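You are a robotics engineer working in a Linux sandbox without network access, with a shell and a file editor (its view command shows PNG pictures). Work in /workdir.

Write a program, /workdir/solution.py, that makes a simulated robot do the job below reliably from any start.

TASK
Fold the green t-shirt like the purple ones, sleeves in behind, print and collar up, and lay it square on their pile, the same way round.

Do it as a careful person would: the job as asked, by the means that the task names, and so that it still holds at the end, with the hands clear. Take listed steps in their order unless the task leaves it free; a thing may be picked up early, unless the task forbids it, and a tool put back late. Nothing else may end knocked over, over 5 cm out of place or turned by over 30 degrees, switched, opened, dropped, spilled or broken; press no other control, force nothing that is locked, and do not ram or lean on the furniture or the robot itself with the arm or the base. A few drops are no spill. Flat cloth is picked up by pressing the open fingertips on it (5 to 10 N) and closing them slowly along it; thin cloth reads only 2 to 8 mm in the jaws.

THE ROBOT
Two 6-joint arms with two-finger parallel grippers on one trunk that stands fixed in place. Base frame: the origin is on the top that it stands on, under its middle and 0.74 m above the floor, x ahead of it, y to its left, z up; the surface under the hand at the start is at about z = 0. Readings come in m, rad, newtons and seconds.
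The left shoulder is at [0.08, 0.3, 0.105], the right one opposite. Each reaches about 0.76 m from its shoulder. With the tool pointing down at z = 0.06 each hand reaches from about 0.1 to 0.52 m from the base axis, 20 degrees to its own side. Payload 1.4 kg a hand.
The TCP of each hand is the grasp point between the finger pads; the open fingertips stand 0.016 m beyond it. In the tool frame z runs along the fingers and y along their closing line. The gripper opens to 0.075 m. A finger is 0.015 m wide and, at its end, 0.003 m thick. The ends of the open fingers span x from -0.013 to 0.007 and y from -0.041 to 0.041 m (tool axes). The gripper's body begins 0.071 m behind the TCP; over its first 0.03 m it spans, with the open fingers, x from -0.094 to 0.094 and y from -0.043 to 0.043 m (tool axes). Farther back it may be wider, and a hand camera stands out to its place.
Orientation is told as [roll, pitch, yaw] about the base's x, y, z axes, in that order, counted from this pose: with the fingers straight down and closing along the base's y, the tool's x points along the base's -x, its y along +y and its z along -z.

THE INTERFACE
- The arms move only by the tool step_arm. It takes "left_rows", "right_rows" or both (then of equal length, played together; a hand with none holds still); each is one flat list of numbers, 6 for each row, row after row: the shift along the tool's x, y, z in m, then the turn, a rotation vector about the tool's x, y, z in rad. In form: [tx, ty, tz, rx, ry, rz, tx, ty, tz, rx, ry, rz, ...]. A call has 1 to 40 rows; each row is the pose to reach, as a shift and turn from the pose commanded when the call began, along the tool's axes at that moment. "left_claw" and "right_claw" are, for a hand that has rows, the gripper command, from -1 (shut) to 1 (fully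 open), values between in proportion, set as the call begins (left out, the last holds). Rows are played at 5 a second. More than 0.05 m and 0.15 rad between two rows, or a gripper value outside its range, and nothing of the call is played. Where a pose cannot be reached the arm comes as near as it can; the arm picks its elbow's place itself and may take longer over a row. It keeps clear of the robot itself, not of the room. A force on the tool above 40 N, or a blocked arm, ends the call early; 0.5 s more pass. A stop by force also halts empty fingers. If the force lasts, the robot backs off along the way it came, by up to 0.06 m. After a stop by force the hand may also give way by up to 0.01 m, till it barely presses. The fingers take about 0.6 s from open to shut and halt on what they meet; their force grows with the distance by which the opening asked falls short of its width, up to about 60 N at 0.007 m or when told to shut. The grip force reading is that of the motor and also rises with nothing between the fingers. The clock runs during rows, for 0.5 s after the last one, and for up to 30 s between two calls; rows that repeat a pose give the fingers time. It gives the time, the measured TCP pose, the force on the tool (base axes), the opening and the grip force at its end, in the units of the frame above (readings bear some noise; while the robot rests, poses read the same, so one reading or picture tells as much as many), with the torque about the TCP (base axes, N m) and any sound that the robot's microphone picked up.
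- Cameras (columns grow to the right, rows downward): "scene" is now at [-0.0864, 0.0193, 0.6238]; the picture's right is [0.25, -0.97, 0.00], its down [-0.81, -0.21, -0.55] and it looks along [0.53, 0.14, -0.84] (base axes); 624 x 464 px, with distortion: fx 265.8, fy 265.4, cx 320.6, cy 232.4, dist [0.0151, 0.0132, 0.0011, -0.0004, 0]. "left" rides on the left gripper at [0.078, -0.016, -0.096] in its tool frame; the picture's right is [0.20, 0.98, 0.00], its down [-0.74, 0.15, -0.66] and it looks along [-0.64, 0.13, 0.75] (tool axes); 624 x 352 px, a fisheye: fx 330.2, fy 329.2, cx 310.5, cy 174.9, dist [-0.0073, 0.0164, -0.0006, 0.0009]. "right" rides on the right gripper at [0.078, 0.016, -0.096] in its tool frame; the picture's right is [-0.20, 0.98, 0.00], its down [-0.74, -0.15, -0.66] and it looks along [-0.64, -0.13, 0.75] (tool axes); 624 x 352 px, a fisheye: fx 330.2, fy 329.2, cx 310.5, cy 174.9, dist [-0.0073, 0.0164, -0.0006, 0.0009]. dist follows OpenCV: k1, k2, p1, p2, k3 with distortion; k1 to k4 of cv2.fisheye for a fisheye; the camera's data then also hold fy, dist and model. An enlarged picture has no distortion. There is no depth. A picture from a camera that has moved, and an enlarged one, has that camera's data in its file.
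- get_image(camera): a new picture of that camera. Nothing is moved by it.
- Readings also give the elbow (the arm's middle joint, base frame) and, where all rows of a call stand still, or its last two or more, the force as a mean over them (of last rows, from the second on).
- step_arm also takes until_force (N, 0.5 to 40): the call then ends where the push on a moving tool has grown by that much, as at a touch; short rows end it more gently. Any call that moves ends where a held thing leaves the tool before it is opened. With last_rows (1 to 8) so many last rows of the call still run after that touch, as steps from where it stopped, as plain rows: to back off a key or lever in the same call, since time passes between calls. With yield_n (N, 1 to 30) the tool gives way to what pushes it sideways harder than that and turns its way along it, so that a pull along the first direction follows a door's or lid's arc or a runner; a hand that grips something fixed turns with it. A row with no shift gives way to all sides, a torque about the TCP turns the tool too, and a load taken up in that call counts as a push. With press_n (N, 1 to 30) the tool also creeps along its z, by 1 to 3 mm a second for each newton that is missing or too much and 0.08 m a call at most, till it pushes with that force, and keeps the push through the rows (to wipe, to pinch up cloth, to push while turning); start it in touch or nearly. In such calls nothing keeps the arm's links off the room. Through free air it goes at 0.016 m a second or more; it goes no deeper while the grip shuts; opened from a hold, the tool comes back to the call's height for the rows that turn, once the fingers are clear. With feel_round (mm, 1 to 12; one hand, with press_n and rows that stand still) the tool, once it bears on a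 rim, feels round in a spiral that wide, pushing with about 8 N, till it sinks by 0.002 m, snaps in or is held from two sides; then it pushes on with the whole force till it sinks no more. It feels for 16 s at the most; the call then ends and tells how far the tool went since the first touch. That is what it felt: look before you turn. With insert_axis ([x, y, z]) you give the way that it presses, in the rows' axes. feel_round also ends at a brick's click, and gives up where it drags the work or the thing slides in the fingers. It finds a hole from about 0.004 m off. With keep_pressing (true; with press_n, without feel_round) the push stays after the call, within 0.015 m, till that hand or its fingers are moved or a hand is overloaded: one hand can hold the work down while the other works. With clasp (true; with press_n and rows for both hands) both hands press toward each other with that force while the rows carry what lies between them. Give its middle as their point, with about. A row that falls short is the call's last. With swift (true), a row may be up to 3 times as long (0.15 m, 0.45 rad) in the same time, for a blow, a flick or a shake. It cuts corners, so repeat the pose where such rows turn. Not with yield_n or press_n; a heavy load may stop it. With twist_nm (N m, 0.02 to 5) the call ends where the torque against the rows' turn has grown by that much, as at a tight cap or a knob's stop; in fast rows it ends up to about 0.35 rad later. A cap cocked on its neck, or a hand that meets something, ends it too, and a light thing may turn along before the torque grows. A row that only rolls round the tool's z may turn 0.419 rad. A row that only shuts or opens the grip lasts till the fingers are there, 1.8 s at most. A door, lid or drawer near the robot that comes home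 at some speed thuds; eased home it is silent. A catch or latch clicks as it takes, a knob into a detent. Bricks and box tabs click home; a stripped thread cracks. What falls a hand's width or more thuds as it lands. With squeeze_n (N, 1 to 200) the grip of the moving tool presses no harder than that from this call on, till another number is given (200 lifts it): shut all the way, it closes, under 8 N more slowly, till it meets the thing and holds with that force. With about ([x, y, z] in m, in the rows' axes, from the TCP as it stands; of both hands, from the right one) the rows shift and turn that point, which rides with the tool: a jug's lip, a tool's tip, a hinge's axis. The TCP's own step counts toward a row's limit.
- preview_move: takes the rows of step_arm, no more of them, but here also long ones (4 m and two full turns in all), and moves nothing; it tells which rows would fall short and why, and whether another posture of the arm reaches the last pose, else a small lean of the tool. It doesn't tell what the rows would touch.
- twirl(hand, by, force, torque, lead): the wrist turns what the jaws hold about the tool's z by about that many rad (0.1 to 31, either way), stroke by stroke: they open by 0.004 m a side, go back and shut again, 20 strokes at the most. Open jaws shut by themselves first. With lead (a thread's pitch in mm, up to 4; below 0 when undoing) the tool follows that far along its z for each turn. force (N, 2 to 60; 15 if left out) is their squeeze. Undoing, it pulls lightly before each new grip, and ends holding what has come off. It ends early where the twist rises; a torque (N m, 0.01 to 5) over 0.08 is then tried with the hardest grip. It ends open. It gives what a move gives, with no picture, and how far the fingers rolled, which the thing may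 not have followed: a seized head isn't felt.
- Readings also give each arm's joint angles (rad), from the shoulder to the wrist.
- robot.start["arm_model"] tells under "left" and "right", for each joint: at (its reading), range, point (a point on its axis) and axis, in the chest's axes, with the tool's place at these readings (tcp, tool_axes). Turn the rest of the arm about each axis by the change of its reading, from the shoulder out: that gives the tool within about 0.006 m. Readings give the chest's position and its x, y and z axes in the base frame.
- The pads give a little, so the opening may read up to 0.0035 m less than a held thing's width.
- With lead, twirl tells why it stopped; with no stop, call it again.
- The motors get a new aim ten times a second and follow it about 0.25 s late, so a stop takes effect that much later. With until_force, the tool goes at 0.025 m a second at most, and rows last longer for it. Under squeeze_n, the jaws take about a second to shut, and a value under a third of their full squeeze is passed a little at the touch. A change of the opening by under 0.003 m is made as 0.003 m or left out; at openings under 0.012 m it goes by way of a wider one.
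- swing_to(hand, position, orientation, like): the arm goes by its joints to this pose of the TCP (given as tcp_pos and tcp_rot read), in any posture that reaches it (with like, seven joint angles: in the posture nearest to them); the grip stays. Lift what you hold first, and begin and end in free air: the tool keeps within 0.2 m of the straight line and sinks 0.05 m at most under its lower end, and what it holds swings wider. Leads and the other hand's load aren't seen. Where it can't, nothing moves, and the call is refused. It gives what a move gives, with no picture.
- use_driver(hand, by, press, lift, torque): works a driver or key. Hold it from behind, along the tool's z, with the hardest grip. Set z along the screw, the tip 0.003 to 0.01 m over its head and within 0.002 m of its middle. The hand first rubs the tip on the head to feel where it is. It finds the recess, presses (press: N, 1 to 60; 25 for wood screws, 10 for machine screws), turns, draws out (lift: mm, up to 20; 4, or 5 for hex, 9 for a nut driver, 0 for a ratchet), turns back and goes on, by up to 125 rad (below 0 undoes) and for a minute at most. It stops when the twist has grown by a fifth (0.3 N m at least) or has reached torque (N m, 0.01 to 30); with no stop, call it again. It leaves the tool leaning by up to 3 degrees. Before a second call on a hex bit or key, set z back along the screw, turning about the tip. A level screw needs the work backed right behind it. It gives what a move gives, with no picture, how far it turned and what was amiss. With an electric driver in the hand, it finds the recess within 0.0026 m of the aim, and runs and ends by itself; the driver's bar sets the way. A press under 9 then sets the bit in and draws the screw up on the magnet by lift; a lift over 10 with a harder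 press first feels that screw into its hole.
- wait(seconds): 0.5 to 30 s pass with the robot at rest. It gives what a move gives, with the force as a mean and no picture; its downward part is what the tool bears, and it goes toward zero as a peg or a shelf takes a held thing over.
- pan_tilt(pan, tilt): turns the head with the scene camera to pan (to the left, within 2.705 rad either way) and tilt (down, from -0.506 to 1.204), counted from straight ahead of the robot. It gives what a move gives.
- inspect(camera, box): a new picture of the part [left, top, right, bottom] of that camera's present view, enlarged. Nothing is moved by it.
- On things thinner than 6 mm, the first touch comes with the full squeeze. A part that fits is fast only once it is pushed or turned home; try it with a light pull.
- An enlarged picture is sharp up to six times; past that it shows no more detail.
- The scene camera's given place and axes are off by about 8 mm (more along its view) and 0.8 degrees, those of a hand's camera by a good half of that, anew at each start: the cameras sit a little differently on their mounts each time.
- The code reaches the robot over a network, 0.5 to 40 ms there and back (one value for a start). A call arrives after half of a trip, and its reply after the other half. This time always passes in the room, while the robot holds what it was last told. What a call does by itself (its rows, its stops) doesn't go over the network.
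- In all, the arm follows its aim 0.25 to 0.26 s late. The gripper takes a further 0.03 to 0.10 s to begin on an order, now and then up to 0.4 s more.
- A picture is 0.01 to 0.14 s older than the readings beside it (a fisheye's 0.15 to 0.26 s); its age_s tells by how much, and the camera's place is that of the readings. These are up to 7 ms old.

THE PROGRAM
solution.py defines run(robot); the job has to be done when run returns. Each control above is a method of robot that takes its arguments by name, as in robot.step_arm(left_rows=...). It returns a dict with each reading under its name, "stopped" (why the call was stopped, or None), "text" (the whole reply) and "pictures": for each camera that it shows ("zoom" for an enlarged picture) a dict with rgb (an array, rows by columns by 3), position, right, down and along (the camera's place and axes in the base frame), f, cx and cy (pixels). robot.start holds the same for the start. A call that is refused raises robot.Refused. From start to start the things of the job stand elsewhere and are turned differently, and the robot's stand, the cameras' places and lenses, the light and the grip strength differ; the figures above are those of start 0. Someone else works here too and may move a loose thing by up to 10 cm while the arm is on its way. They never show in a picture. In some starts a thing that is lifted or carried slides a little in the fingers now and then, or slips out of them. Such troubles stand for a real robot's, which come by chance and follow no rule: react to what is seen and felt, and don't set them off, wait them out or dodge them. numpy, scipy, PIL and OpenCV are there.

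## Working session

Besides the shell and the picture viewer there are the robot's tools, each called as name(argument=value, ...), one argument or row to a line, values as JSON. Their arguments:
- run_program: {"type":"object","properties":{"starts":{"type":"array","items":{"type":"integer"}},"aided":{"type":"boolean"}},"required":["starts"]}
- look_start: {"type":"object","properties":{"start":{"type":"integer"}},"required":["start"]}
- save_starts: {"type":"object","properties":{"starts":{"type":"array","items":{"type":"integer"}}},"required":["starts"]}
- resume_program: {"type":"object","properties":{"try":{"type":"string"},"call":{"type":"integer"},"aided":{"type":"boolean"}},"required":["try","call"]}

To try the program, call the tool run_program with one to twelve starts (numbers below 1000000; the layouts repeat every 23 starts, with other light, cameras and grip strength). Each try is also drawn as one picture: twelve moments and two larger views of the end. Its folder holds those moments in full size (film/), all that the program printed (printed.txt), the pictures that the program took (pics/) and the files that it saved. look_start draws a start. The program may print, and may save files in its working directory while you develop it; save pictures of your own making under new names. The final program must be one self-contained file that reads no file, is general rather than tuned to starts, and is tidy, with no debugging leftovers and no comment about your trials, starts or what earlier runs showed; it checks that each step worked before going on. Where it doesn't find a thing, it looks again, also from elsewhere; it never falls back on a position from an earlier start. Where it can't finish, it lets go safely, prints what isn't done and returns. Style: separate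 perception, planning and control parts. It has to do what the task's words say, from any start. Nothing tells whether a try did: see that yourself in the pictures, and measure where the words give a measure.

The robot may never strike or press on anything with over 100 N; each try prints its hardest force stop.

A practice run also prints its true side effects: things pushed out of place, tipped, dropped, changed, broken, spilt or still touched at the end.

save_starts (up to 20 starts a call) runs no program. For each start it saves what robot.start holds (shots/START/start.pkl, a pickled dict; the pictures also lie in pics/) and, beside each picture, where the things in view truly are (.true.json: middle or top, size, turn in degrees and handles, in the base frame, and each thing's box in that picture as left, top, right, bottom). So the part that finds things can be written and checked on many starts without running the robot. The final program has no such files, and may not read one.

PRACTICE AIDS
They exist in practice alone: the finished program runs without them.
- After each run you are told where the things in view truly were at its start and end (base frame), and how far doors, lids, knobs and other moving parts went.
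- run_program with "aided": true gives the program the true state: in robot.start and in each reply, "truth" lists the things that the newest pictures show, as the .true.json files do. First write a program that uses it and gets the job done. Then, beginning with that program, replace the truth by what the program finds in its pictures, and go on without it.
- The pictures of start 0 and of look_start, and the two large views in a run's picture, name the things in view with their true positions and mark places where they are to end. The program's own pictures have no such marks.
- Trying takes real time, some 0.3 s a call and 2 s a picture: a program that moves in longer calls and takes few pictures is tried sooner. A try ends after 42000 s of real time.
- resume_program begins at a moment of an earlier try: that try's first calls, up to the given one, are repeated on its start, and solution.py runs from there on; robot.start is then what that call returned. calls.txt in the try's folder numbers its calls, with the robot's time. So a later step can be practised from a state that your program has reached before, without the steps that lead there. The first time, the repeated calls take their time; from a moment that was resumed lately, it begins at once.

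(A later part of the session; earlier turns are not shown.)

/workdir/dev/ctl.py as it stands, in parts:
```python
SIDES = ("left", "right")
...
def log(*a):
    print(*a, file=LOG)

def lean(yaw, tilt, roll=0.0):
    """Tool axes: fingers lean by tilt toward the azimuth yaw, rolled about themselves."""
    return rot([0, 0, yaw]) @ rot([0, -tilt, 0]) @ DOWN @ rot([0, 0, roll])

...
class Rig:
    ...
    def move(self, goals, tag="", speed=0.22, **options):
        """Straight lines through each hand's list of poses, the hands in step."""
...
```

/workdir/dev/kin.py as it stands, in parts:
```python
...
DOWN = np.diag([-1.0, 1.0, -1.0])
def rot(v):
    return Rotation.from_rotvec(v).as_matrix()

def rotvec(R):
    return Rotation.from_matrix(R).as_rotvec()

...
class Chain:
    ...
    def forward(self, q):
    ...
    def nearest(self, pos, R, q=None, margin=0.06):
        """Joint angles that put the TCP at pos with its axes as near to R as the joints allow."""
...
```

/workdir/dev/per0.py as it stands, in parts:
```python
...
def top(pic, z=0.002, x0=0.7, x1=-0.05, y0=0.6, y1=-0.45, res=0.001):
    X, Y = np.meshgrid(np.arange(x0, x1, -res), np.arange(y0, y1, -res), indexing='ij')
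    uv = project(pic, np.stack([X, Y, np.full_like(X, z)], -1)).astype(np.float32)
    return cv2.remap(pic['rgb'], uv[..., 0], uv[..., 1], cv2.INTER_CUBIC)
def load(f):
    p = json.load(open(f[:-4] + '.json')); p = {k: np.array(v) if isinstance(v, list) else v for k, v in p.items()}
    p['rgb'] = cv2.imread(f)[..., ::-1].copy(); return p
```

View /workdir/pics/m.png

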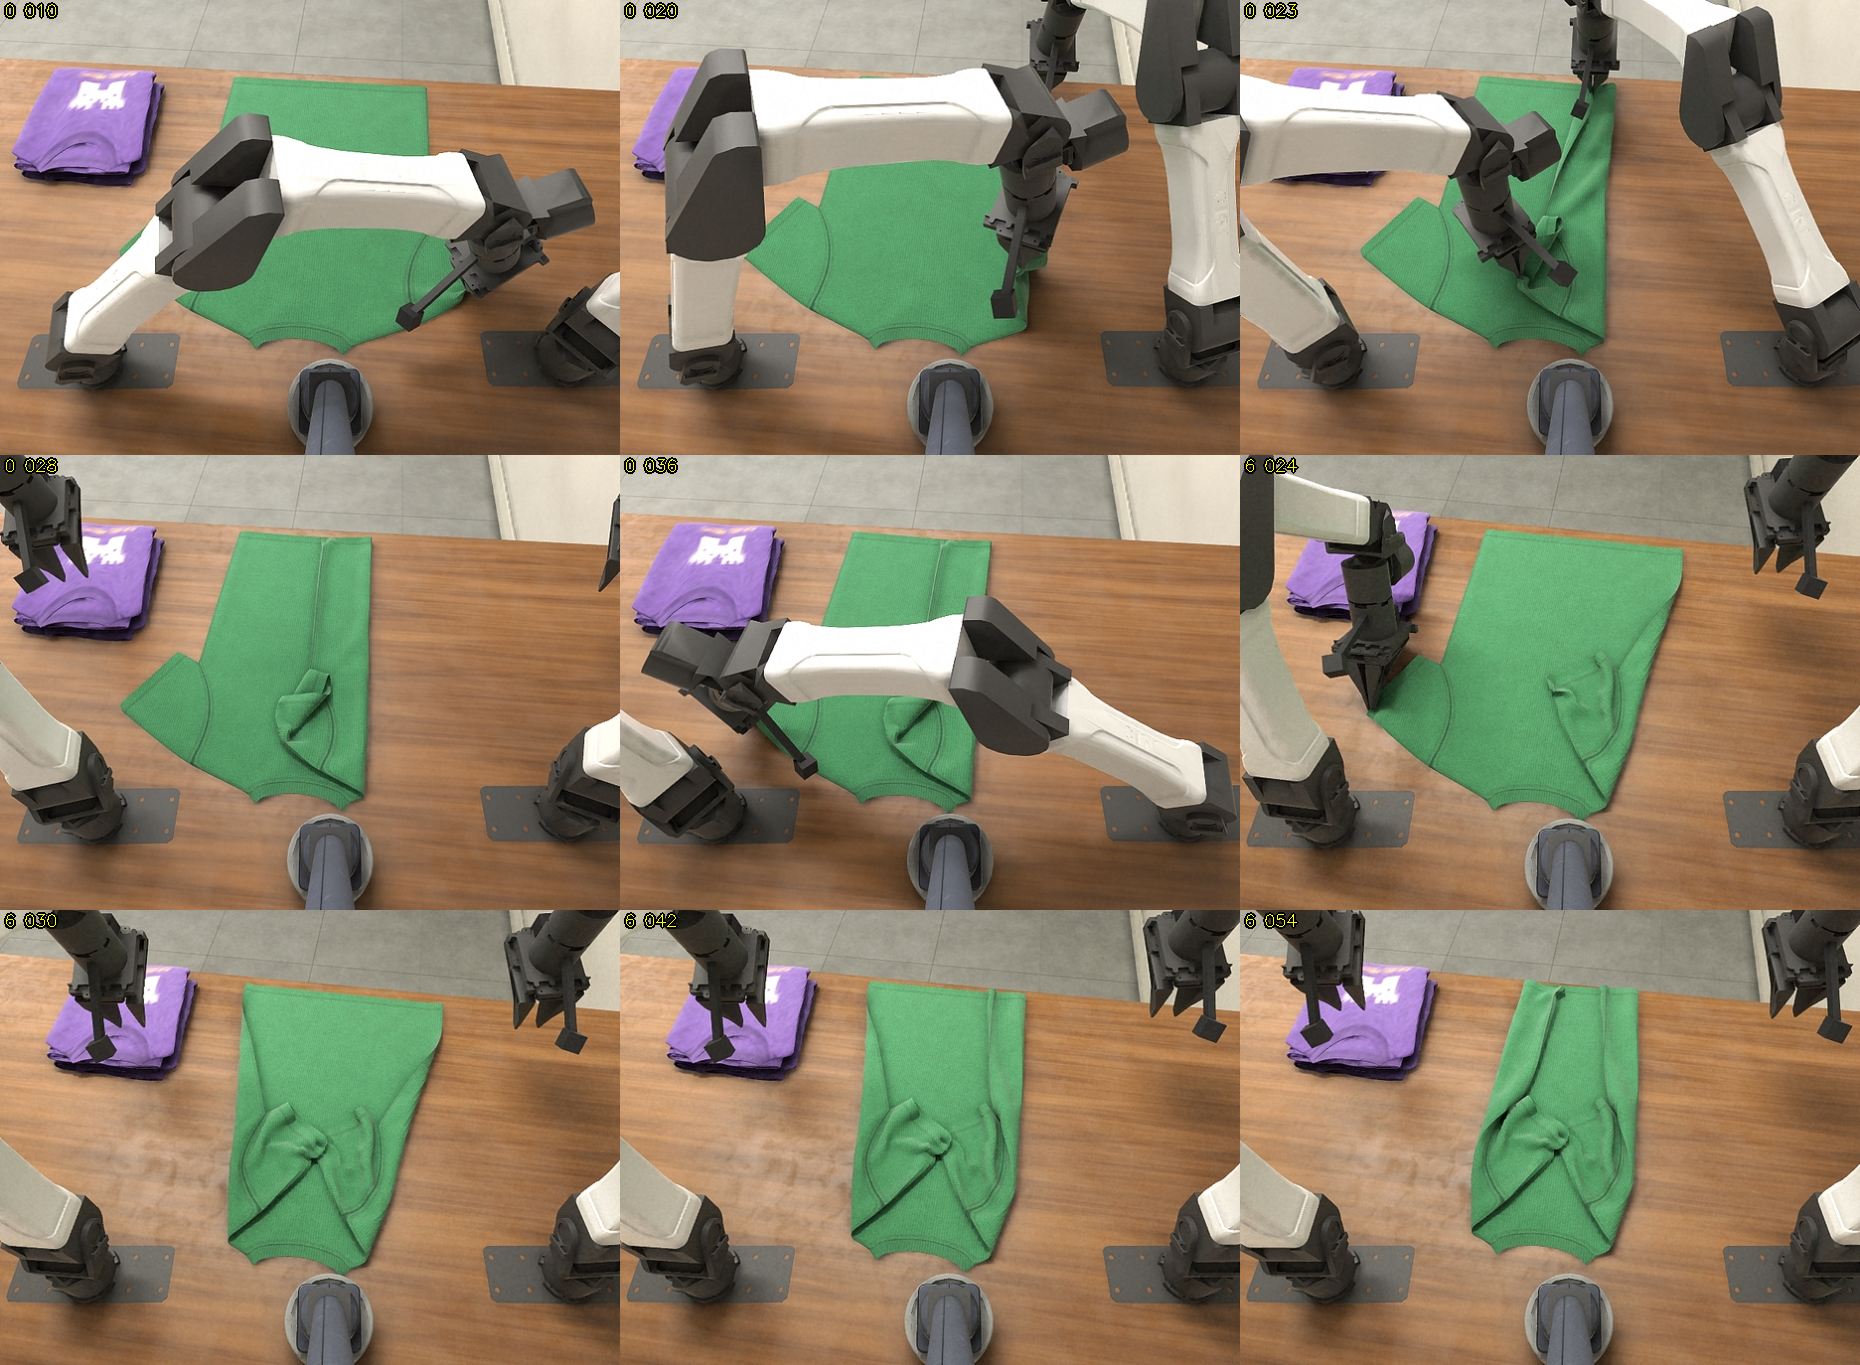

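```bash
cd /workdir; grep -rh "fall short" runs/*/log.txt runs/*/printed.txt 2>/dev/null | head -5 | cut -c1-700; grep -h "out of reach" runs/009*/log.txt | cut -c1-20,200-600 | head -5; cat dev/e3.py; python3 -c "
import pickle
s=pickle.load(open('shots/0/start.pkl','rb')); print(s['arm_model']['left']); print(s.keys())"
```

```text
{'stopped': None, 'text': 'left hand would fall short: row 1 (row 1: joint 4 at its end (1 is at the shoulder); short by 0.222 m and 0.0 rad; no clear posture reaches the last pose from here)', 'left hand would fall short': 'row 1 (row 1: joint 4 at its end (1 is at the shoulder); short by 0.222 m and 0.0 rad; no clear posture reaches the last pose from here)', 'truth': [{'name': 'green t-shirt', 'centre': [0.311, 0.027, 0.002], 'corners': [[0.554, -0.178, 0.003], [0.586, 0.185, 0.002], [0.209, 0.311, 0.003], [0.16, -0.235, 0.003]], 'top_z': 0.007, 'own_corners': [[0.586, 0.185, 0.002], [0.554, -0.178, 0.003], [0.16, -0.235, 0.003], [0.209, 0.311, 0.003]], 'lies_open': 1.0, 'neck': [0.088, 0
 above t=44.0  | l [et the other arm; short by 0.024 m and 0.017 rad)
 above t=15.6  | r [meet the other arm; short by 0.009 m and 0.0 rad)
 above t=15.8  | r [et the other arm; short by 0.007 m and 0.0 rad)
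 above t=5.6  | l [0robot's body; short by 0.015 m and 0.0 rad)
 above t=66.7  | l [0.0263 left hand out of reach, approached as far as the arm can: row 1 (row 1: the arm would meet the other arm; short by 0.017 m and 0.017 rad) right hand out of reach, approached as far as the arm can: row 1 (row 1: the arm would meet the other arm; short by 0.011 m and 0.0 rad)
def run(robot):
    import pickle
    g = Rig(robot); out=[]
    for r,t in ((0.2,0.0),(0.35,0.1),(0.5,0.4),(0.58,0.6)):
        a=-0.45
        R=lean(a,t); p=np.array([0.06+r*math.cos(a),-0.3+r*math.sin(a),TIP])
        g.move({'right':[(p+0.07*UP,R),(p+0.015*UP,R)]},'above',gap=0.03)
        g.move({'right':[(p+0.012*UP,R)]},'corr')
        g.move({'right':[(p+0.0*UP,R)]},'down',speed=0.05)
        arm=g.arms['right']
        for f in (3,6,10,15,20):
            g.play({'right':arm.aims([arm.q],-f*UP)},'push %d'%f)
            out.append((r,f,arm.sent.copy(),arm.q.copy(),arm.force.copy()))
        g.move({'right':[(p+0.07*UP,R)]},'up')
    pickle.dump((robot.start['arm_model'],out),open('log.pkl','wb'))
{'at': [0.00995, 0.43214, 0.0, 1.3357, 1.36921, 1.55125, 0.02094], 'range': [[-2.58309, 3.01942], [-1.53589, 2.05949], [0.0, 0.0], [0.03491, 3.05433], [-1.53589, 1.53589], [0.03491, 3.10669], [-2.05949, 2.05949]], 'point': [[0.06, 0.3, -0.0409], [0.08, 0.2998, 0.0], [0.08, 0.2998, 0.0], [0.1906, 0.2987, 0.2398], [0.4425, 0.2961, 0.2507], [0.4824, 0.2958, 0.1768], [0.443, 0.2955, 0.1414]], 'axis': [[0.0, 0.0, -1.0], [0.01, 1.0, 0.0], [0.0, 0.0, 0.0], [0.01, 1.0, 0.0], [0.01, 1.0, 0.0], [0.9999, -0.01, 0.0046], [-0.0044, 0.0197, 0.9998]], 'slides': [False, False, False, False, False, False, False], 'tcp': [0.3996, 0.2924, 0.0102], 'tool_axes': [[-0.9999, -0.0109, -0.0042], [-0.0108, 0.9997, -0.0197], [0.0044, -0.0197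, -0.9998]]}
dict_keys(['stopped', 'text', 'clock', 'left_tcp_pos', 'left_tcp_rot', 'left_ft_force', 'left_wrist_torque', 'left_finger_gap', 'left_finger_force', 'left_joint angles', 'left_elbow', 'right_tcp_pos', 'right_tcp_rot', 'right_ft_force', 'right_wrist_torque', 'right_finger_gap', 'right_finger_force', 'right_joint angles', 'right_elbow', 'chest position', 'chest axes', 'head pan, tilt', 'pictures', 'arm_model'])
```

```bash
cd /workdir/dev; cat > e5.py <<'EOF'
def run(robot):
    import pickle, time, re
    t0 = time.time(); g = Rig(robot); out = []
    rng = np.random.default_rng()
    g.move({'left': [(np.array([0.36, 0.33, 0.15]), lean(0.1, 0.2))], 'right': [(np.array([0.36, -0.33, 0.15]), lean(-0.1, 0.2))]}, 'park', gap=0.03)
    def pose(s, p):
        c = g.arms[s].chain; d = p - c.point[0]; az = math.atan2(d[1], d[0]); r = math.hypot(d[0], d[1])
        for _ in range(20):
            tilt = rng.uniform(-0.5, 0.8) + max(0, r - 0.4) * 2.5 + p[2] * 2
            R = lean(az + rng.uniform(-0.9, 0.9), tilt, rng.uniform(-2, 2))
            q, pp, Rq = c.nearest(p, R, margin=0.08)
            if np.linalg.norm(pp - p) < 0.01 and q[2] > 0.6: return q
    def ask(paths):
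        call = {}
        for s, qs in paths.items():
            c = g.arms[s].chain; p0, R0 = c.forward(g.arms[s].sent)[:2]
            call[s + '_rows'] = [float(v) for p, R in (c.forward(q)[:2] for q in qs) for v in np.r_[R0.T @ (p - p0), rotvec(R0.T @ R)]]
        r = robot.preview_move(**call)
        return r['text']
    while time.time() - t0 < 400:
        mode = rng.random()
        if mode < 0.25:
            s = SIDES[rng.integers(2)]; sg = 1 if s == 'left' else -1
            p = np.array([rng.uniform(0.06, 0.25), sg * rng.uniform(-0.35, 0.4), rng.uniform(0.02, 0.15)])
            goal = {s: pose(s, p)}
        else:
            m = np.array([rng.uniform(0.1, 0.5), rng.uniform(-0.3, 0.35), rng.uniform(0.02, 0.3) if rng.random() < 0.4 else 0.03])
            a = rng.uniform(-2.0, 2.0); d = rng.uniform(0.02, 0.13) * np.array([math.sin(a), math.cos(a), 0])
            goal = {'left': pose('left', m + d), 'right': pose('right', m - d)}
        if any(q is None for q in goal.values()): continue
        at = lambda ts: {s: [g.arms[s].sent + (q - g.arms[s].sent) * t for t in ts] for s, q in goal.items()}
        ts = np.r_[np.linspace(0.1, 0.5, 5), np.linspace(0.52, 1, 25)]
        try:
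            text = ask(at(ts)); out.append((at(ts), text[:600]))
        except robot.Refused as e:
            out.append((None, str(e)))
    pickle.dump((robot.start['arm_model'], out), open('log.pkl', 'wb'))
    print(len(out))
EOF
cat kin.py ctl.py e5.py > ../solution.py
```

```text
(no output)
```

run_program(
  starts=[0,1,2,3],
)

```text
start 0: the program ran to its end; ended at 117 s after 2476 calls; force stops 0; side effects: none; picture: runs/010_start0/film.png
truly, at the start (base frame, m): green t-shirt middle [0.311, 0.027, 0.002], its own corners (two of the hem, then the upper outer ends) [[0.586, 0.185, 0.002], [0.554, -0.178, 0.003], [0.16, -0.235, 0.003], [0.209, 0.311, 0.003]], the middle of its top edge [0.088, 0.047, 0.002], 100% lying open; folded purple t-shirt middle [0.46, 0.408, 0.031], turned 89.0 degrees; folded purple t-shirt middle [0.454, 0.401, 0.01], turned 87.0 degrees
truly, at the end (base frame, m): green t-shirt middle [0.311, 0.027, 0.002], its own corners (two of the hem, then the upper outer ends) [[0.586, 0.185, 0.002], [0.554, -0.178, 0.003], [0.16, -0.235, 0.003], [0.209, 0.311, 0.003]], the middle of its top edge [0.088, 0.047, 0.002], 100% lying open; folded purple t-shirt middle [0.46, 0.408, 0.031], turned 89.0 degrees; folded purple t-shirt middle [0.454, 0.401, 0.01], turned 87.0 degrees
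2475

start 1: the program ran to its end; ended at 79 s after 2523 calls; force stops 0; side effects: none; picture: runs/010_start1/film.png
truly, at the start (base frame, m): green t-shirt middle [0.33, 0.027, 0.002], its own corners (two of the hem, then the upper outer ends) [[0.588, 0.212, 0.002], [0.591, -0.153, 0.003], [0.205, -0.248, 0.003], [0.201, 0.301, 0.003]], the middle of its top edge [0.106, 0.025, 0.002], 100% lying open; folded purple t-shirt middle [0.408, 0.405, 0.031], turned 99.0 degrees; folded purple t-shirt middle [0.403, 0.398, 0.01], turned 96.0 degrees
truly, at the end (base frame, m): green t-shirt middle [0.33, 0.027, 0.002], its own corners (two of the hem, then the upper outer ends) [[0.588, 0.212, 0.002], [0.591, -0.153, 0.003], [0.205, -0.248, 0.003], [0.201, 0.301, 0.003]], the middle of its top edge [0.106, 0.025, 0.002], 100% lying open; folded purple t-shirt middle [0.408, 0.405, 0.031], turned 99.0 degrees; folded purple t-shirt middle [0.403, 0.398, 0.01], turned 96.0 degrees
2522

start 2: the program ran to its end; ended at 110 s after 2483 calls; force stops 0; side effects: none; picture: runs/010_start2/film.png
truly, at the start (base frame, m): green t-shirt middle [0.317, -0.022, 0.002], its own corners (two of the hem, then the upper outer ends) [[0.589, 0.14, 0.002], [0.562, -0.223, 0.003], [0.169, -0.286, 0.003], [0.211, 0.261, 0.003]], the middle of its top edge [0.093, -0.005, 0.002], 100% lying open; folded purple t-shirt middle [0.393, 0.363, 0.031], turned 89.0 degrees; folded purple t-shirt middle [0.387, 0.357, 0.01], turned 86.0 degrees
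truly, at the end (base frame, m): green t-shirt middle [0.317, -0.022, 0.002], its own corners (two of the hem, then the upper outer ends) [[0.589, 0.14, 0.002], [0.562, -0.223, 0.003], [0.169, -0.286, 0.003], [0.211, 0.261, 0.003]], the middle of its top edge [0.093, -0.005, 0.002], 100% lying open; folded purple t-shirt middle [0.393, 0.363, 0.031], turned 89.0 degrees; folded purple t-shirt middle [0.387, 0.357, 0.01], turned 86.0 degrees
2482

start 3: the program ran to its end; ended at 67 s after 2683 calls; force stops 0; side effects: none; picture: runs/010_start3/film.png
truly, at the start (base frame, m): green t-shirt middle [0.299, 0.016, 0.002], its own corners (two of the hem, then the upper outer ends) [[0.581, 0.161, 0.002], [0.531, -0.2, 0.003], [0.136, -0.238, 0.003], [0.211, 0.306, 0.003]], the middle of its top edge [0.077, 0.047, 0.002], 100% lying open; folded purple t-shirt middle [0.432, 0.361, 0.031], turned 83.0 degrees; folded purple t-shirt middle [0.425, 0.356, 0.01], turned 80.0 degrees
truly, at the end (base frame, m): green t-shirt middle [0.299, 0.016, 0.002], its own corners (two of the hem, then the upper outer ends) [[0.581, 0.161, 0.002], [0.531, -0.2, 0.003], [0.136, -0.238, 0.003], [0.211, 0.306, 0.003]], the middle of its top edge [0.077, 0.047, 0.002], 100% lying open; folded purple t-shirt middle [0.432, 0.361, 0.031], turned 83.0 degrees; folded purple t-shirt middle [0.425, 0.356, 0.01], turned 80.0 degrees
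2682
```

```bash
cd /workdir/dev; python3 -c "
import pickle,re,collections
c=collections.Counter(); ex={}
for k in range(4):
    m,o=pickle.load(open(f'../runs/010_start{k}/log.pkl','rb'))
    for p,t in o:
        key=re.sub(r'[0-9.]+','N',t); key=re.sub(r'(N, )+','N, ',key)[:130]
        c[key]+=1; ex[key]=t
for k,n in c.most_common(8): print(n,ex[k][:420]); print()
"
```

```text
6528 every row is in reach

805 left hand would fall short: row 26, 27, 28, 29, 30 (row 26: the arm would meet the other arm; short by 0.007 m and 0.017 rad; another posture of the arm reaches the last pose)

673 left hand would fall short: row 26, 27, 28, 29, 30 (row 26: the arm would meet the robot's body; short by 0.003 m and 0.0 rad; no clear posture reaches the last pose from here; it does with the tool turned by [-0.052, 0.367, -0.367] rad about the base axes)

478 right hand would fall short: row 28, 29, 30 (row 28: the arm would meet the robot's body; short by 0.012 m and 0.017 rad; no clear posture reaches the last pose from here)

324 left hand would fall short: row 30 (row 30: the arm would meet the other arm; short by 0.006 m and 0.017 rad; another posture of the arm reaches the last pose)
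right hand would fall short: row 30 (row 30: the arm would meet the other arm; short by 0.013 m and 0.052 rad; no clear posture reaches the last pose from here; it does with the tool turned by [0.227, -0.105, 0.052] rad about the base axes)

274 right hand would fall short: row 19, 20, 21, 22, 23, 24, 25, 26, 27 (row 19: the arm would meet the other arm; short by 0.004 m and 0.017 rad; another posture of the arm reaches the last pose)

213 left hand would fall short: row 23, 24, 25, 26, 27, 28, 29, 30 (row 23: the arm would meet the other arm; short by 0.006 m and 0.017 rad; no clear posture reaches the last pose from here)

196 right hand would fall short: row 24, 25, 26, 27, 28, 29, 30 (row 24: the arm would meet the other arm; short by 0.015 m and 0.035 rad; no clear posture reaches the last pose from here; it does with the tool turned by [0.017, 0.297, 0.419] rad about the base axes)
```

```bash
cd /workdir/dev; cat > coll.py <<'EOF'
import numpy as np, pickle, re
from kin import *
def frames(c, q):
    p, R, a, o = c.forward(q)
    def fr(org, x, y):
        x = x - y * (x @ y); x = x / np.linalg.norm(x); return np.c_[x, y, np.cross(x, y), org]
    z = np.array([0, 0, 1.0])
    return np.array([fr(np.r_[o[0][:2], 0], np.cross(a[1], z), a[1]), fr(o[1], o[2] - o[1], a[1]), fr(o[2], o[3] - o[2], a[2]), fr(o[3], a[4], a[3]), fr(o[5], a[4], np.cross(a[5], a[4])), np.c_[R, p]])
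def segdist(p0, p1, q0, q1):
    d1, d2, r = p1 - p0, q1 - q0, p0 - q0
    dot = lambda a, b: (a * b).sum(-1)
    a, e, f, c, b = dot(d1, d1) + 1e-9, dot(d2, d2) + 1e-9, dot(d2, r), dot(d1, r), dot(d1, d2)
    s = np.clip((b * f - c * e) / (a * e - b * b + 1e-12), 0, 1)
    t = np.clip((b * s + f) / e, 0, 1); s = np.clip((b * t - c) / a, 0, 1)
    return np.linalg.norm(r + d1 * s[..., None] - d2 * t[..., None], axis=-1)
def world(Fr, link, caps, mirror):
    c = caps[:, :6].reshape(-1, 2, 3) * [1, mirror, 1]
    T = Fr[:, link]
    return np.einsum('nkij,kej->nkei', T[..., :3], c) + T[:, :, None, :, 3]
EOF
cat > cdata.py <<'EOF'
from coll import *
import collections
rows=[]; cnt=collections.Counter()
for k in range(4):
    m,o=pickle.load(open(f'../runs/010_start{k}/log.pkl','rb'))
    ch={s:Chain(m[s],np.array([0,0,0.1048])) for s in m}
    park={s:ch[s].nearest(np.array([0.36,sg*0.33,0.15]),rot([0,0,sg*0.1])@rot([0,-0.2,0])@DOWN)[0] for s,sg in(('left',1),('right',-1))}
    for p,t in o:
        if p is None: continue
        f=[(int(a),b,s) for s,a,b in re.findall(r'(left|right) hand would fall short: [^(]*\(row (\d+): ([^;]*);',t)]
        Q=lambda i:[p[s][i] if s in p else park[s] for s in('left','right')]
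        if not f: rows.append((Q(29),0,'')); continue
        n,why,s=min(f); cnt[why]+=1
        if n<7: continue
        kind=1 if 'other arm' in why else 2 if 'body' in why else 3 if 'itself' in why else 0
        rows.append((Q(n-2),-1,s))
        if kind: rows.append((Q(n-1),kind,s))
    F=[[frames(ch[s],q) for s,q in zip(('left','right'),r[0])] for r in rows[len(globals().get('FF',[])):]]
    FF=globals().get('FF',[])+F
print(cnt)
pickle.dump((np.array(FF),np.array([r[1] for r in rows]),np.array([r[2]=='right' for r in rows]),np.array([r[0] for r in rows])),open('cdata.pkl','wb'))
F=FF[0][0]
for i in range(5): print(i,(F[i][:,:3].T@(F[i+1][:,3]-F[i][:,3])).round(3))
print(F[4].round(2),F[5].round(2))
EOF
python3 cdata.py
```

```text
Counter({'the arm would meet the other arm': 1992, "the arm would meet the robot's body": 1336, 'joint 6 at its end (1 is at the shoulder)': 124, 'joint 4 at its end (1 is at the shoulder)': 81, "the arm can't take that pose from this posture": 61, 'the arm is stretched': 35, 'joint 4, 6 at its end (1 is at the shoulder)': 4})
0 [0.02  0.    0.105]
1 [0.264 0.    0.   ]
2 [ 0.252 -0.     0.   ]
3 [ 0.     0.016 -0.106]
4 [-0.04  -0.017 -0.131]
[[-0.15  0.89 -0.42  0.06]
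 [-0.98 -0.08  0.19  0.2 ]
 [ 0.14  0.44  0.89  0.25]] [[-0.22  0.88  0.42  0.11]
 [ 0.93  0.32 -0.19  0.21]
 [-0.3   0.35 -0.89  0.12]]
```

```bash
cd /workdir/dev; cat > cfit.py <<'EOF'
from coll import *
from scipy.optimize import least_squares
F,kind,right,Q=pickle.load(open('cdata.pkl','rb'))
init=[(0,0,0,0,.02,0,.11,.05),(1,0,0,0,.264,0,0,.045),(2,0,-.01,0,0,.01,0,.05),(2,.05,0,.05,.252,0,0,.04),(3,0,0,0,0,0,-.07,.04),(3,0,0,-.07,.09,0,-.07,.04),(4,0,0,.04,0,0,-.03,.04),
 (5,-.04,-.03,-.09,-.04,.03,-.09,.035),(5,-.06,0,-.09,.0,0,-.09,.03),(5,0,0,-.1,.08,-.016,-.1,.025),(5,0,.01,0,-.03,.02,-.07,.015),(5,0,-.01,0,-.03,-.02,-.07,.015),(2,0,0,0,.06,0,.06,.045),(3,0,-.01,0,0,.01,0,.04)]
link=np.array([r[0] for r in init]); x0=np.r_[np.array([r[1:] for r in init]).ravel(),0,0,0,0,0,.65,.045, 0,0,0,0,0,.03,.055]
K=len(link)
pa=[(i,j) for i in range(K) for j in range(K) if link[i]+link[j]>=2]
A,B=np.array(pa).T
own=[(i,j) for i in range(K) for j in range(K) if link[i]==0 and link[j]>=3]
OA,OB=np.array(own).T
def parts(x,F):
    caps=x[:7*K].reshape(K,7); st=x[7*K:].reshape(-1,7)
    L,R=world(F[:,0],link,caps,1),world(F[:,1],link,caps,-1)
    S=np.broadcast_to(st[:,:6].reshape(1,-1,2,3),(len(F),len(st),2,3))
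    return np.concatenate([L,R,S],1),np.r_[caps[:,6],caps[:,6],st[:,6]]
mov=np.where(link>=2)[0]
PA=np.r_[A,OA,OA+K,mov,mov+K,mov,mov+K]; PB=np.r_[B+K,OB,OB+K,[2*K]*(2*len(mov)),[2*K+1]*(2*len(mov))]
isarm=np.arange(len(PA))<len(A)
def alld(x,F):
    W,r=parts(x,F); return segdist(W[:,PA,0],W[:,PA,1],W[:,PB,0],W[:,PB,1])-r[PA]-r[PB]
def some(x,F,idx):
    W,r=parts(x,F); n=np.arange(len(F)); a,b=PA[idx],PB[idx]
    return segdist(W[n,a,0],W[n,a,1],W[n,b,0],W[n,b,1])-r[a]-r[b]
if __name__=='__main__':
    x=x0.copy()
    for it in range(14):
        D=np.concatenate([alld(x,F[i:i+1000]) for i in range(0,len(F),1000)])
        D[np.ix_(kind==1,~isarm)]=9; D[np.ix_(kind==2,isarm)]=9
        idx=D.argmin(1); d=D.min(1); sg=np.where(kind>0,-1,1)
        print(it,'wrong',[(int(k),round(float((d*sg<0)[kind==k].mean()),3),round(float((d*sg<-.005)[kind==k].mean()),3),round(float((d*sg<-.012)[kind==k].mean()),3)) for k in(0,-1,1,2)],flush=True)
        use=d*sg<0.012; Fu,iu,su=F[use],idx[use],sg[use]
        res=lambda y:np.r_[0.002*np.logaddexp(0,-some(y,Fu,iu)*su/0.002),0.03*(y-x0),0.25*(y-x)]
        x=least_squares(res,x,max_nfev=4,loss='soft_l1',f_scale=0.01).x
    np.set_printoptions(suppress=True,precision=3,linewidth=150)
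    print(np.c_[link,x[:7*K].reshape(K,7)]); print(x[7*K:].reshape(-1,7))
    np.save('cfit.npy',x)
EOF
time python3 cfit.py
```

```text
0 wrong [(0, 0.297, 0.254, 0.2), (-1, 0.517, 0.406, 0.266), (1, 0.419, 0.355, 0.268), (2, 0.24, 0.163, 0.094)]
1 wrong [(0, 0.083, 0.054, 0.031), (-1, 0.188, 0.105, 0.05), (1, 0.79, 0.713, 0.571), (2, 0.529, 0.348, 0.182)]
2 wrong [(0, 0.406, 0.36, 0.305), (-1, 0.725, 0.637, 0.524), (1, 0.059, 0.043, 0.026), (2, 0.39, 0.253, 0.149)]
3 wrong [(0, 0.87, 0.846, 0.799), (-1, 0.919, 0.893, 0.851), (1, 0.109, 0.084, 0.06), (2, 0.174, 0.109, 0.055)]
4 wrong [(0, 0.973, 0.967, 0.954), (-1, 0.95, 0.939, 0.923), (1, 0.0, 0.0, 0.0), (2, 0.886, 0.855, 0.815)]
5 wrong [(0, 1.0, 1.0, 1.0), (-1, 1.0, 1.0, 1.0), (1, 0.0, 0.0, 0.0), (2, 0.0, 0.0, 0.0)]
6 wrong [(0, 0.018, 0.015, 0.01), (-1, 0.017, 0.011, 0.007), (1, 0.951, 0.924, 0.874), (2, 1.0, 1.0, 1.0)]
7 wrong [(0, 1.0, 1.0, 1.0), (-1, 1.0, 1.0, 1.0), (1, 0.0, 0.0, 0.0), (2, 0.0, 0.0, 0.0)]
8 wrong [(0, 1.0, 1.0, 1.0), (-1, 1.0, 1.0, 1.0), (1, 0.0, 0.0, 0.0), (2, 0.0, 0.0, 0.0)]
9 wrong [(0, 0.994, 0.994, 0.994), (-1, 0.994, 0.994, 0.993), (1, 0.0, 0.0, 0.0), (2, 0.186, 0.175, 0.157)]
10 wrong [(0, 1.0, 1.0, 1.0), (-1, 1.0, 1.0, 1.0), (1, 0.17, 0.141, 0.098), (2, 0.0, 0.0, 0.0)]
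11 wrong [(0, 1.0, 1.0, 1.0), (-1, 1.0, 1.0, 1.0), (1, 0.0, 0.0, 0.0), (2, 0.0, 0.0, 0.0)]
12 wrong [(0, 1.0, 1.0, 1.0), (-1, 1.0, 1.0, 1.0), (1, 0.0, 0.0, 0.0), (2, 0.0, 0.0, 0.0)]
13 wrong [(0, 1.0, 1.0, 1.0), (-1, 1.0, 1.0, 1.0), (1, 0.0, 0.0, 0.0), (2, 1.0, 1.0, 1.0)]
[[ 0.    -0.022 -0.014  0.071  0.039 -0.187  0.299 -0.071]
 [ 1.     0.005  1.19   0.739 -0.089  1.231  0.511 -3.612]
 [ 2.    -0.119  0.121  0.009  0.046 -0.143  0.106 -0.632]
 [ 2.     0.121 -0.721 -0.16   0.546  0.186  0.013 -1.112]
 [ 3.     0.015  0.058 -0.069 -0.001 -0.154 -0.194  0.27 ]
 [ 3.     0.017 -0.036  0.012  0.275 -0.047  0.074 -0.052]
 [ 4.     0.499 -0.477  0.196  0.02   0.207 -0.072  0.156]
 [ 5.    -0.064 -0.383 -0.249 -0.099  0.289 -0.061 -0.621]
 [ 5.    -0.275  0.016 -0.199  0.486  0.087 -0.051  0.07 ]
 [ 5.     0.015 -0.61  -0.191  0.475 -0.155 -0.433 -1.678]
 [ 5.     0.06   0.038  0.112  0.058  0.066 -0.022 -0.435]
 [ 5.    -0.177  0.412 -0.182 -0.27  -0.473  0.216 -1.968]
 [ 2.    -0.261 -0.389 -0.303  0.266 -0.41   0.268 -1.056]
 [ 3.    -0.458 -0.362 -0.225  0.309 -0.976  0.155 -2.018]]
[[-0.872  0.168  0.015 -0.237 -0.348  0.58  -1.608]
 [-0.058 -0.387  0.085 -0.018  0.17   0.239  0.852]]
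real	8m38.599s
user	8m45.959s
sys	0m2.180s
```

```bash
cd /workdir/dev; cat > cfit2.py <<'EOF'
from cfit import *
def sd(p0,p1,q0,q1):
    d1,d2,r=p1-p0,q1-q0,p0-q0; dot=lambda a,b:np.einsum('...i,...i',a,b)
    a,e,f,c,b=dot(d1,d1)+1e-9,dot(d2,d2)+1e-9,dot(d2,r),dot(d1,r),dot(d1,d2)
    s=np.clip((b*f-c*e)/(a*e-b*b+1e-12),0,1); t=np.clip((b*s+f)/e,0,1); s=np.clip((b*t-c)/a,0,1)
    v=r+d1*s[...,None]-d2*t[...,None]; return v,s,t
x=x0.copy(); m=0*x; vv=0*x; rng=np.random.default_rng(0)
pr=np.where(kind==0,0.25,1.0); pr/=pr.sum(); N=2500
for it in range(N):
    i=rng.choice(len(F),96,p=pr); Fb,kb=F[i],kind[i]; n=np.arange(len(i))
    W,r=parts(x,Fb); v,s,t=sd(W[:,PA,0],W[:,PA,1],W[:,PB,0],W[:,PB,1]); L=np.linalg.norm(v,axis=-1)+1e-9; D=L-r[PA]-r[PB]
    D[np.ix_(kb==1,~isarm)]=9; D[np.ix_(kb==2,isarm)]=9
    T=0.006*(1-it/N)+0.001
    j=(D-T*rng.gumbel(size=D.shape)*(kb>0)[:,None]).argmin(1); d=D[n,j]; sg=np.where(kb>0,-1,1)
    w=-sg/(1+np.exp(np.clip(d*sg/T,-30,30))); u=v[n,j]/L[n,j][:,None]
    g=np.zeros((K+2,7))
    for k in n:
        for c,sign,f in((PA[j[k]],1,s[k,j[k]]),(PB[j[k]],-1,t[k,j[k]])):
            if c<2*K: a=c//K; ci=c%K; dl=(Fb[k,a,link[ci],:,:3].T@u[k])*[1,1-2*a,1]
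            else: ci=c-K; dl=u[k]
            g[ci]+=w[k]*np.r_[sign*dl*(1-f),sign*dl*f,-1]
    g=g.ravel()/len(i)+0.01*(x-x0); m=.9*m+.1*g; vv=.99*vv+.01*g*g
    x-=0.0012*(1.02-it/N)*m/(np.sqrt(vv/(1-.99**(it+1)))+2e-3)
D=np.concatenate([alld(x,F[i:i+1000]) for i in range(0,len(F),1000)])
D[np.ix_(kind==1,~isarm)]=9; D[np.ix_(kind==2,isarm)]=9
d=D.min(1); sg=np.where(kind>0,-1,1)
print([(int(k),[round(float((d*sg<-e)[kind==k].mean()),3) for e in(0,.005,.012,.025)]) for k in(0,-1,1,2)])
np.set_printoptions(suppress=True,precision=3,linewidth=150)
print(np.c_[link,x[:7*K].reshape(K,7)]); print(x[7*K:].reshape(-1,7)); np.save('cfit.npy',x)
EOF
time OMP_NUM_THREADS=1 python3 cfit2.py
```

```text
[(0, [0.116, 0.086, 0.058, 0.034]), (-1, [0.266, 0.103, 0.028, 0.004]), (1, [0.318, 0.166, 0.077, 0.038]), (2, [0.412, 0.202, 0.112, 0.038])]
[[ 0.     0.039  0.01   0.018  0.007 -0.002  0.122  0.06 ]
 [ 1.    -0.007 -0.004  0.     0.26   0.016  0.024  0.051]
 [ 2.     0.    -0.011 -0.005 -0.     0.01  -0.     0.053]
 [ 2.     0.055  0.019  0.055  0.264 -0.023 -0.027  0.028]
 [ 3.    -0.057  0.     0.076  0.058 -0.    -0.077  0.038]
 [ 3.     0.015 -0.001 -0.04   0.058 -0.    -0.077  0.038]
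 [ 4.     0.02  -0.023  0.035 -0.024 -0.025 -0.039  0.008]
 [ 5.    -0.077 -0.039 -0.07  -0.002  0.036 -0.078  0.   ]
 [ 5.    -0.089 -0.037 -0.064  0.009 -0.031 -0.076 -0.   ]
 [ 5.     0.006  0.    -0.134  0.084 -0.02  -0.104  0.007]
 [ 5.     0.003  0.003 -0.    -0.073  0.019 -0.044  0.009]
 [ 5.     0.003  0.003 -0.    -0.073  0.019 -0.044  0.009]
 [ 2.    -0.004 -0.004 -0.014  0.056 -0.048  0.091  0.055]
 [ 3.    -0.057  0.     0.076  0.058 -0.    -0.077  0.038]]
[[-0.007 -0.005  0.     0.015 -0.003  0.649 -0.004]
 [ 0.009  0.003  0.003 -0.022  0.005  0.065  0.066]]
real	0m30.590s
user	0m28.797s
sys	0m1.709s
```

```bash
cd /workdir/dev; cat > cchk.py <<'EOF'
from cfit import *
import collections
x=np.load('cfit.npy')
D=np.concatenate([alld(x,F[i:i+1000]) for i in range(0,len(F),1000)])
d=D.min(1); j=D.argmin(1)
bad=np.where((kind==0)&(d<-0.02))[0]
print(len(bad),collections.Counter((int(PA[k]),int(PB[k])) for k in j[bad]).most_common(8))
np.set_printoptions(suppress=True,precision=2,linewidth=150)
for i in bad[:8]: print(d[i].round(3),PA[j[i]],PB[j[i]],F[i,0,5,:,3],F[i,1,5,:,3],Q[i].ravel())
D1=D.copy(); D1[:,~isarm]=9; d1=D1.min(1)
bad=np.where((kind==1)&(d1>0.025))[0]; print(len(bad))
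for i in bad[:8]: print(d1[i].round(3),right[i],F[i,0,5,:,3],F[i,1,5,:,3],Q[i].ravel())
for k in(1,2):
    Dk=D.copy(); Dk[:,isarm!=(k==1)]=9; jj=Dk.argmin(1)[kind==k]
    print(collections.Counter((int(PA[a])%K,int(PB[a])%K if PB[a]<2*K else 'S') for a in jj).most_common(12))
EOF
python3 cchk.py
```

```text
272 [((13, 27), 54), ((13, 17), 33), ((3, 18), 32), ((5, 27), 17), ((5, 18), 11), ((3, 27), 10), ((13, 26), 7), ((6, 27), 7)]
-0.062 9 26 [ 0.27 -0.28  0.21] [ 0.02 -0.31  0.21] [ 1.18  0.5   1.39  0.03  1.17 -0.99 -2.5  -1.46  2.11  1.46  1.65 -0.07]
-0.056 13 17 [0.29 0.07 0.03] [0.34 0.08 0.03] [0.83 0.1  2.11 0.6  1.83 0.63 1.02 0.79 1.1  1.02 1.87 0.12]
-0.024 18 28 [0.36 0.33 0.15] [0.11 0.18 0.1 ] [-0.1   0.1   1.61  1.24  1.57  0.    1.73  0.48  1.6   0.44  2.25 -0.69]
-0.024 3 28 [ 0.04 -0.15  0.21] [ 0.26 -0.24  0.21] [ 1.7   0.29  1.24  1.11  2.03  1.34 -0.07 -0.42  1.88  1.4   1.34  1.2 ]
-0.066 3 18 [0.28 0.07 0.03] [ 0.21 -0.01  0.03] [0.81 0.31 1.84 0.91 1.56 0.   1.04 0.58 1.49 1.25 1.62 0.56]
-0.048 13 15 [ 0.16 -0.16  0.03] [ 0.37 -0.1   0.03] [ 1.45  0.82  1.06  1.17  1.64 -1.06  0.49  0.8   1.14  1.46  1.62  0.85]
-0.072 1 18 [0.25 0.08 0.03] [0.06 0.16 0.03] [ 0.95  0.31  1.86  1.07  1.52 -0.87  1.54  1.02  0.67  1.42  1.58  0.45]
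-0.022 5 18 [0.32 0.08 0.03] [0.37 0.07 0.03] [ 0.62  0.38  1.74  0.96  1.61  0.72  0.88  0.42  1.81  0.47  1.35 -1.98]
76
0.051 True [0.36 0.33 0.15] [0.19 0.2  0.13] [-0.1   0.1   1.61  1.24  1.57  0.    1.42  0.43  1.42  0.74  1.61 -1.74]
0.029 True [0.08 0.13 0.11] [0.14 0.14 0.11] [ 1.83 -1.13  2.63  0.87  2.16  0.85  1.28  0.65  1.04  1.46  1.5   1.9 ]
0.066 False [ 0.39 -0.1   0.03] [ 0.28 -0.22  0.03] [ 0.72  0.67  2.25 -1.02  0.82 -1.98  0.47  0.12  2.1   1.03  1.54 -0.83]
0.092 True [0.36 0.33 0.15] [0.28 0.3  0.05] [-0.1   0.1   1.61  1.24  1.57  0.    1.08  0.85  1.43 -0.11  0.8  -1.74]
0.04 True [0.41 0.29 0.03] [0.36 0.26 0.03] [ 0.03  0.79  1.17  1.45  1.68  0.3   1.04  0.92  1.74 -0.85  1.19 -1.94]
0.026 True [0.42 0.31 0.2 ] [0.24 0.34 0.2 ] [ 0.28  0.04  1.66  1.04  1.99 -1.17  1.35  0.81  1.56 -0.93  1.54 -1.94]
0.055 False [0.27 0.09 0.03] [ 0.4  -0.08  0.03] [ 1.05  0.26  1.98  1.13  1.8  -1.98  0.54  0.89  0.95  1.46  1.66  0.65]
0.056 True [0.36 0.33 0.15] [0.28 0.3  0.07] [-0.1   0.1   1.61  1.24  1.57  0.    1.1   0.88  1.07  0.48  0.88 -1.82]
[((5, 13), 342), ((13, 13), 286), ((13, 3), 110), ((4, 13), 80), ((3, 13), 70), ((9, 13), 61), ((3, 4), 59), ((1, 13), 47), ((5, 3), 39), ((0, 9), 38), ((5, 4), 33), ((9, 6), 31)]
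[((0, 9), 491), ((0, 7), 130), ((0, 10), 128), ((12, 'S'), 122), ((0, 11), 121), ((0, 8), 116), ((8, 'S'), 51), ((9, 'S'), 49), ((13, 'S'), 28), ((11, 'S'), 22), ((0, 6), 21), ((10, 'S'), 11)]
```

```bash
cd /workdir/dev; cat > v1.py <<'EOF'
from per0 import *
ims=[]
for k in range(23):
    p=load(f'/workdir/shots/{k}/pics/000_scene.png')
    im=top(p,0.002,0.72,-0.06,0.66,-0.72,0.004)[...,::-1].copy(); cv2.putText(im,str(k),(4,14),0,0.5,(0,255,255),1); ims.append(im)
ims.append(np.zeros_like(ims[0]))
cv2.imwrite('/workdir/pics/m.png',np.vstack([np.hstack(ims[i:i+4]) for i in range(0,24,4)]))
EOF
python3 v1.py
```

```text
(no output)
```

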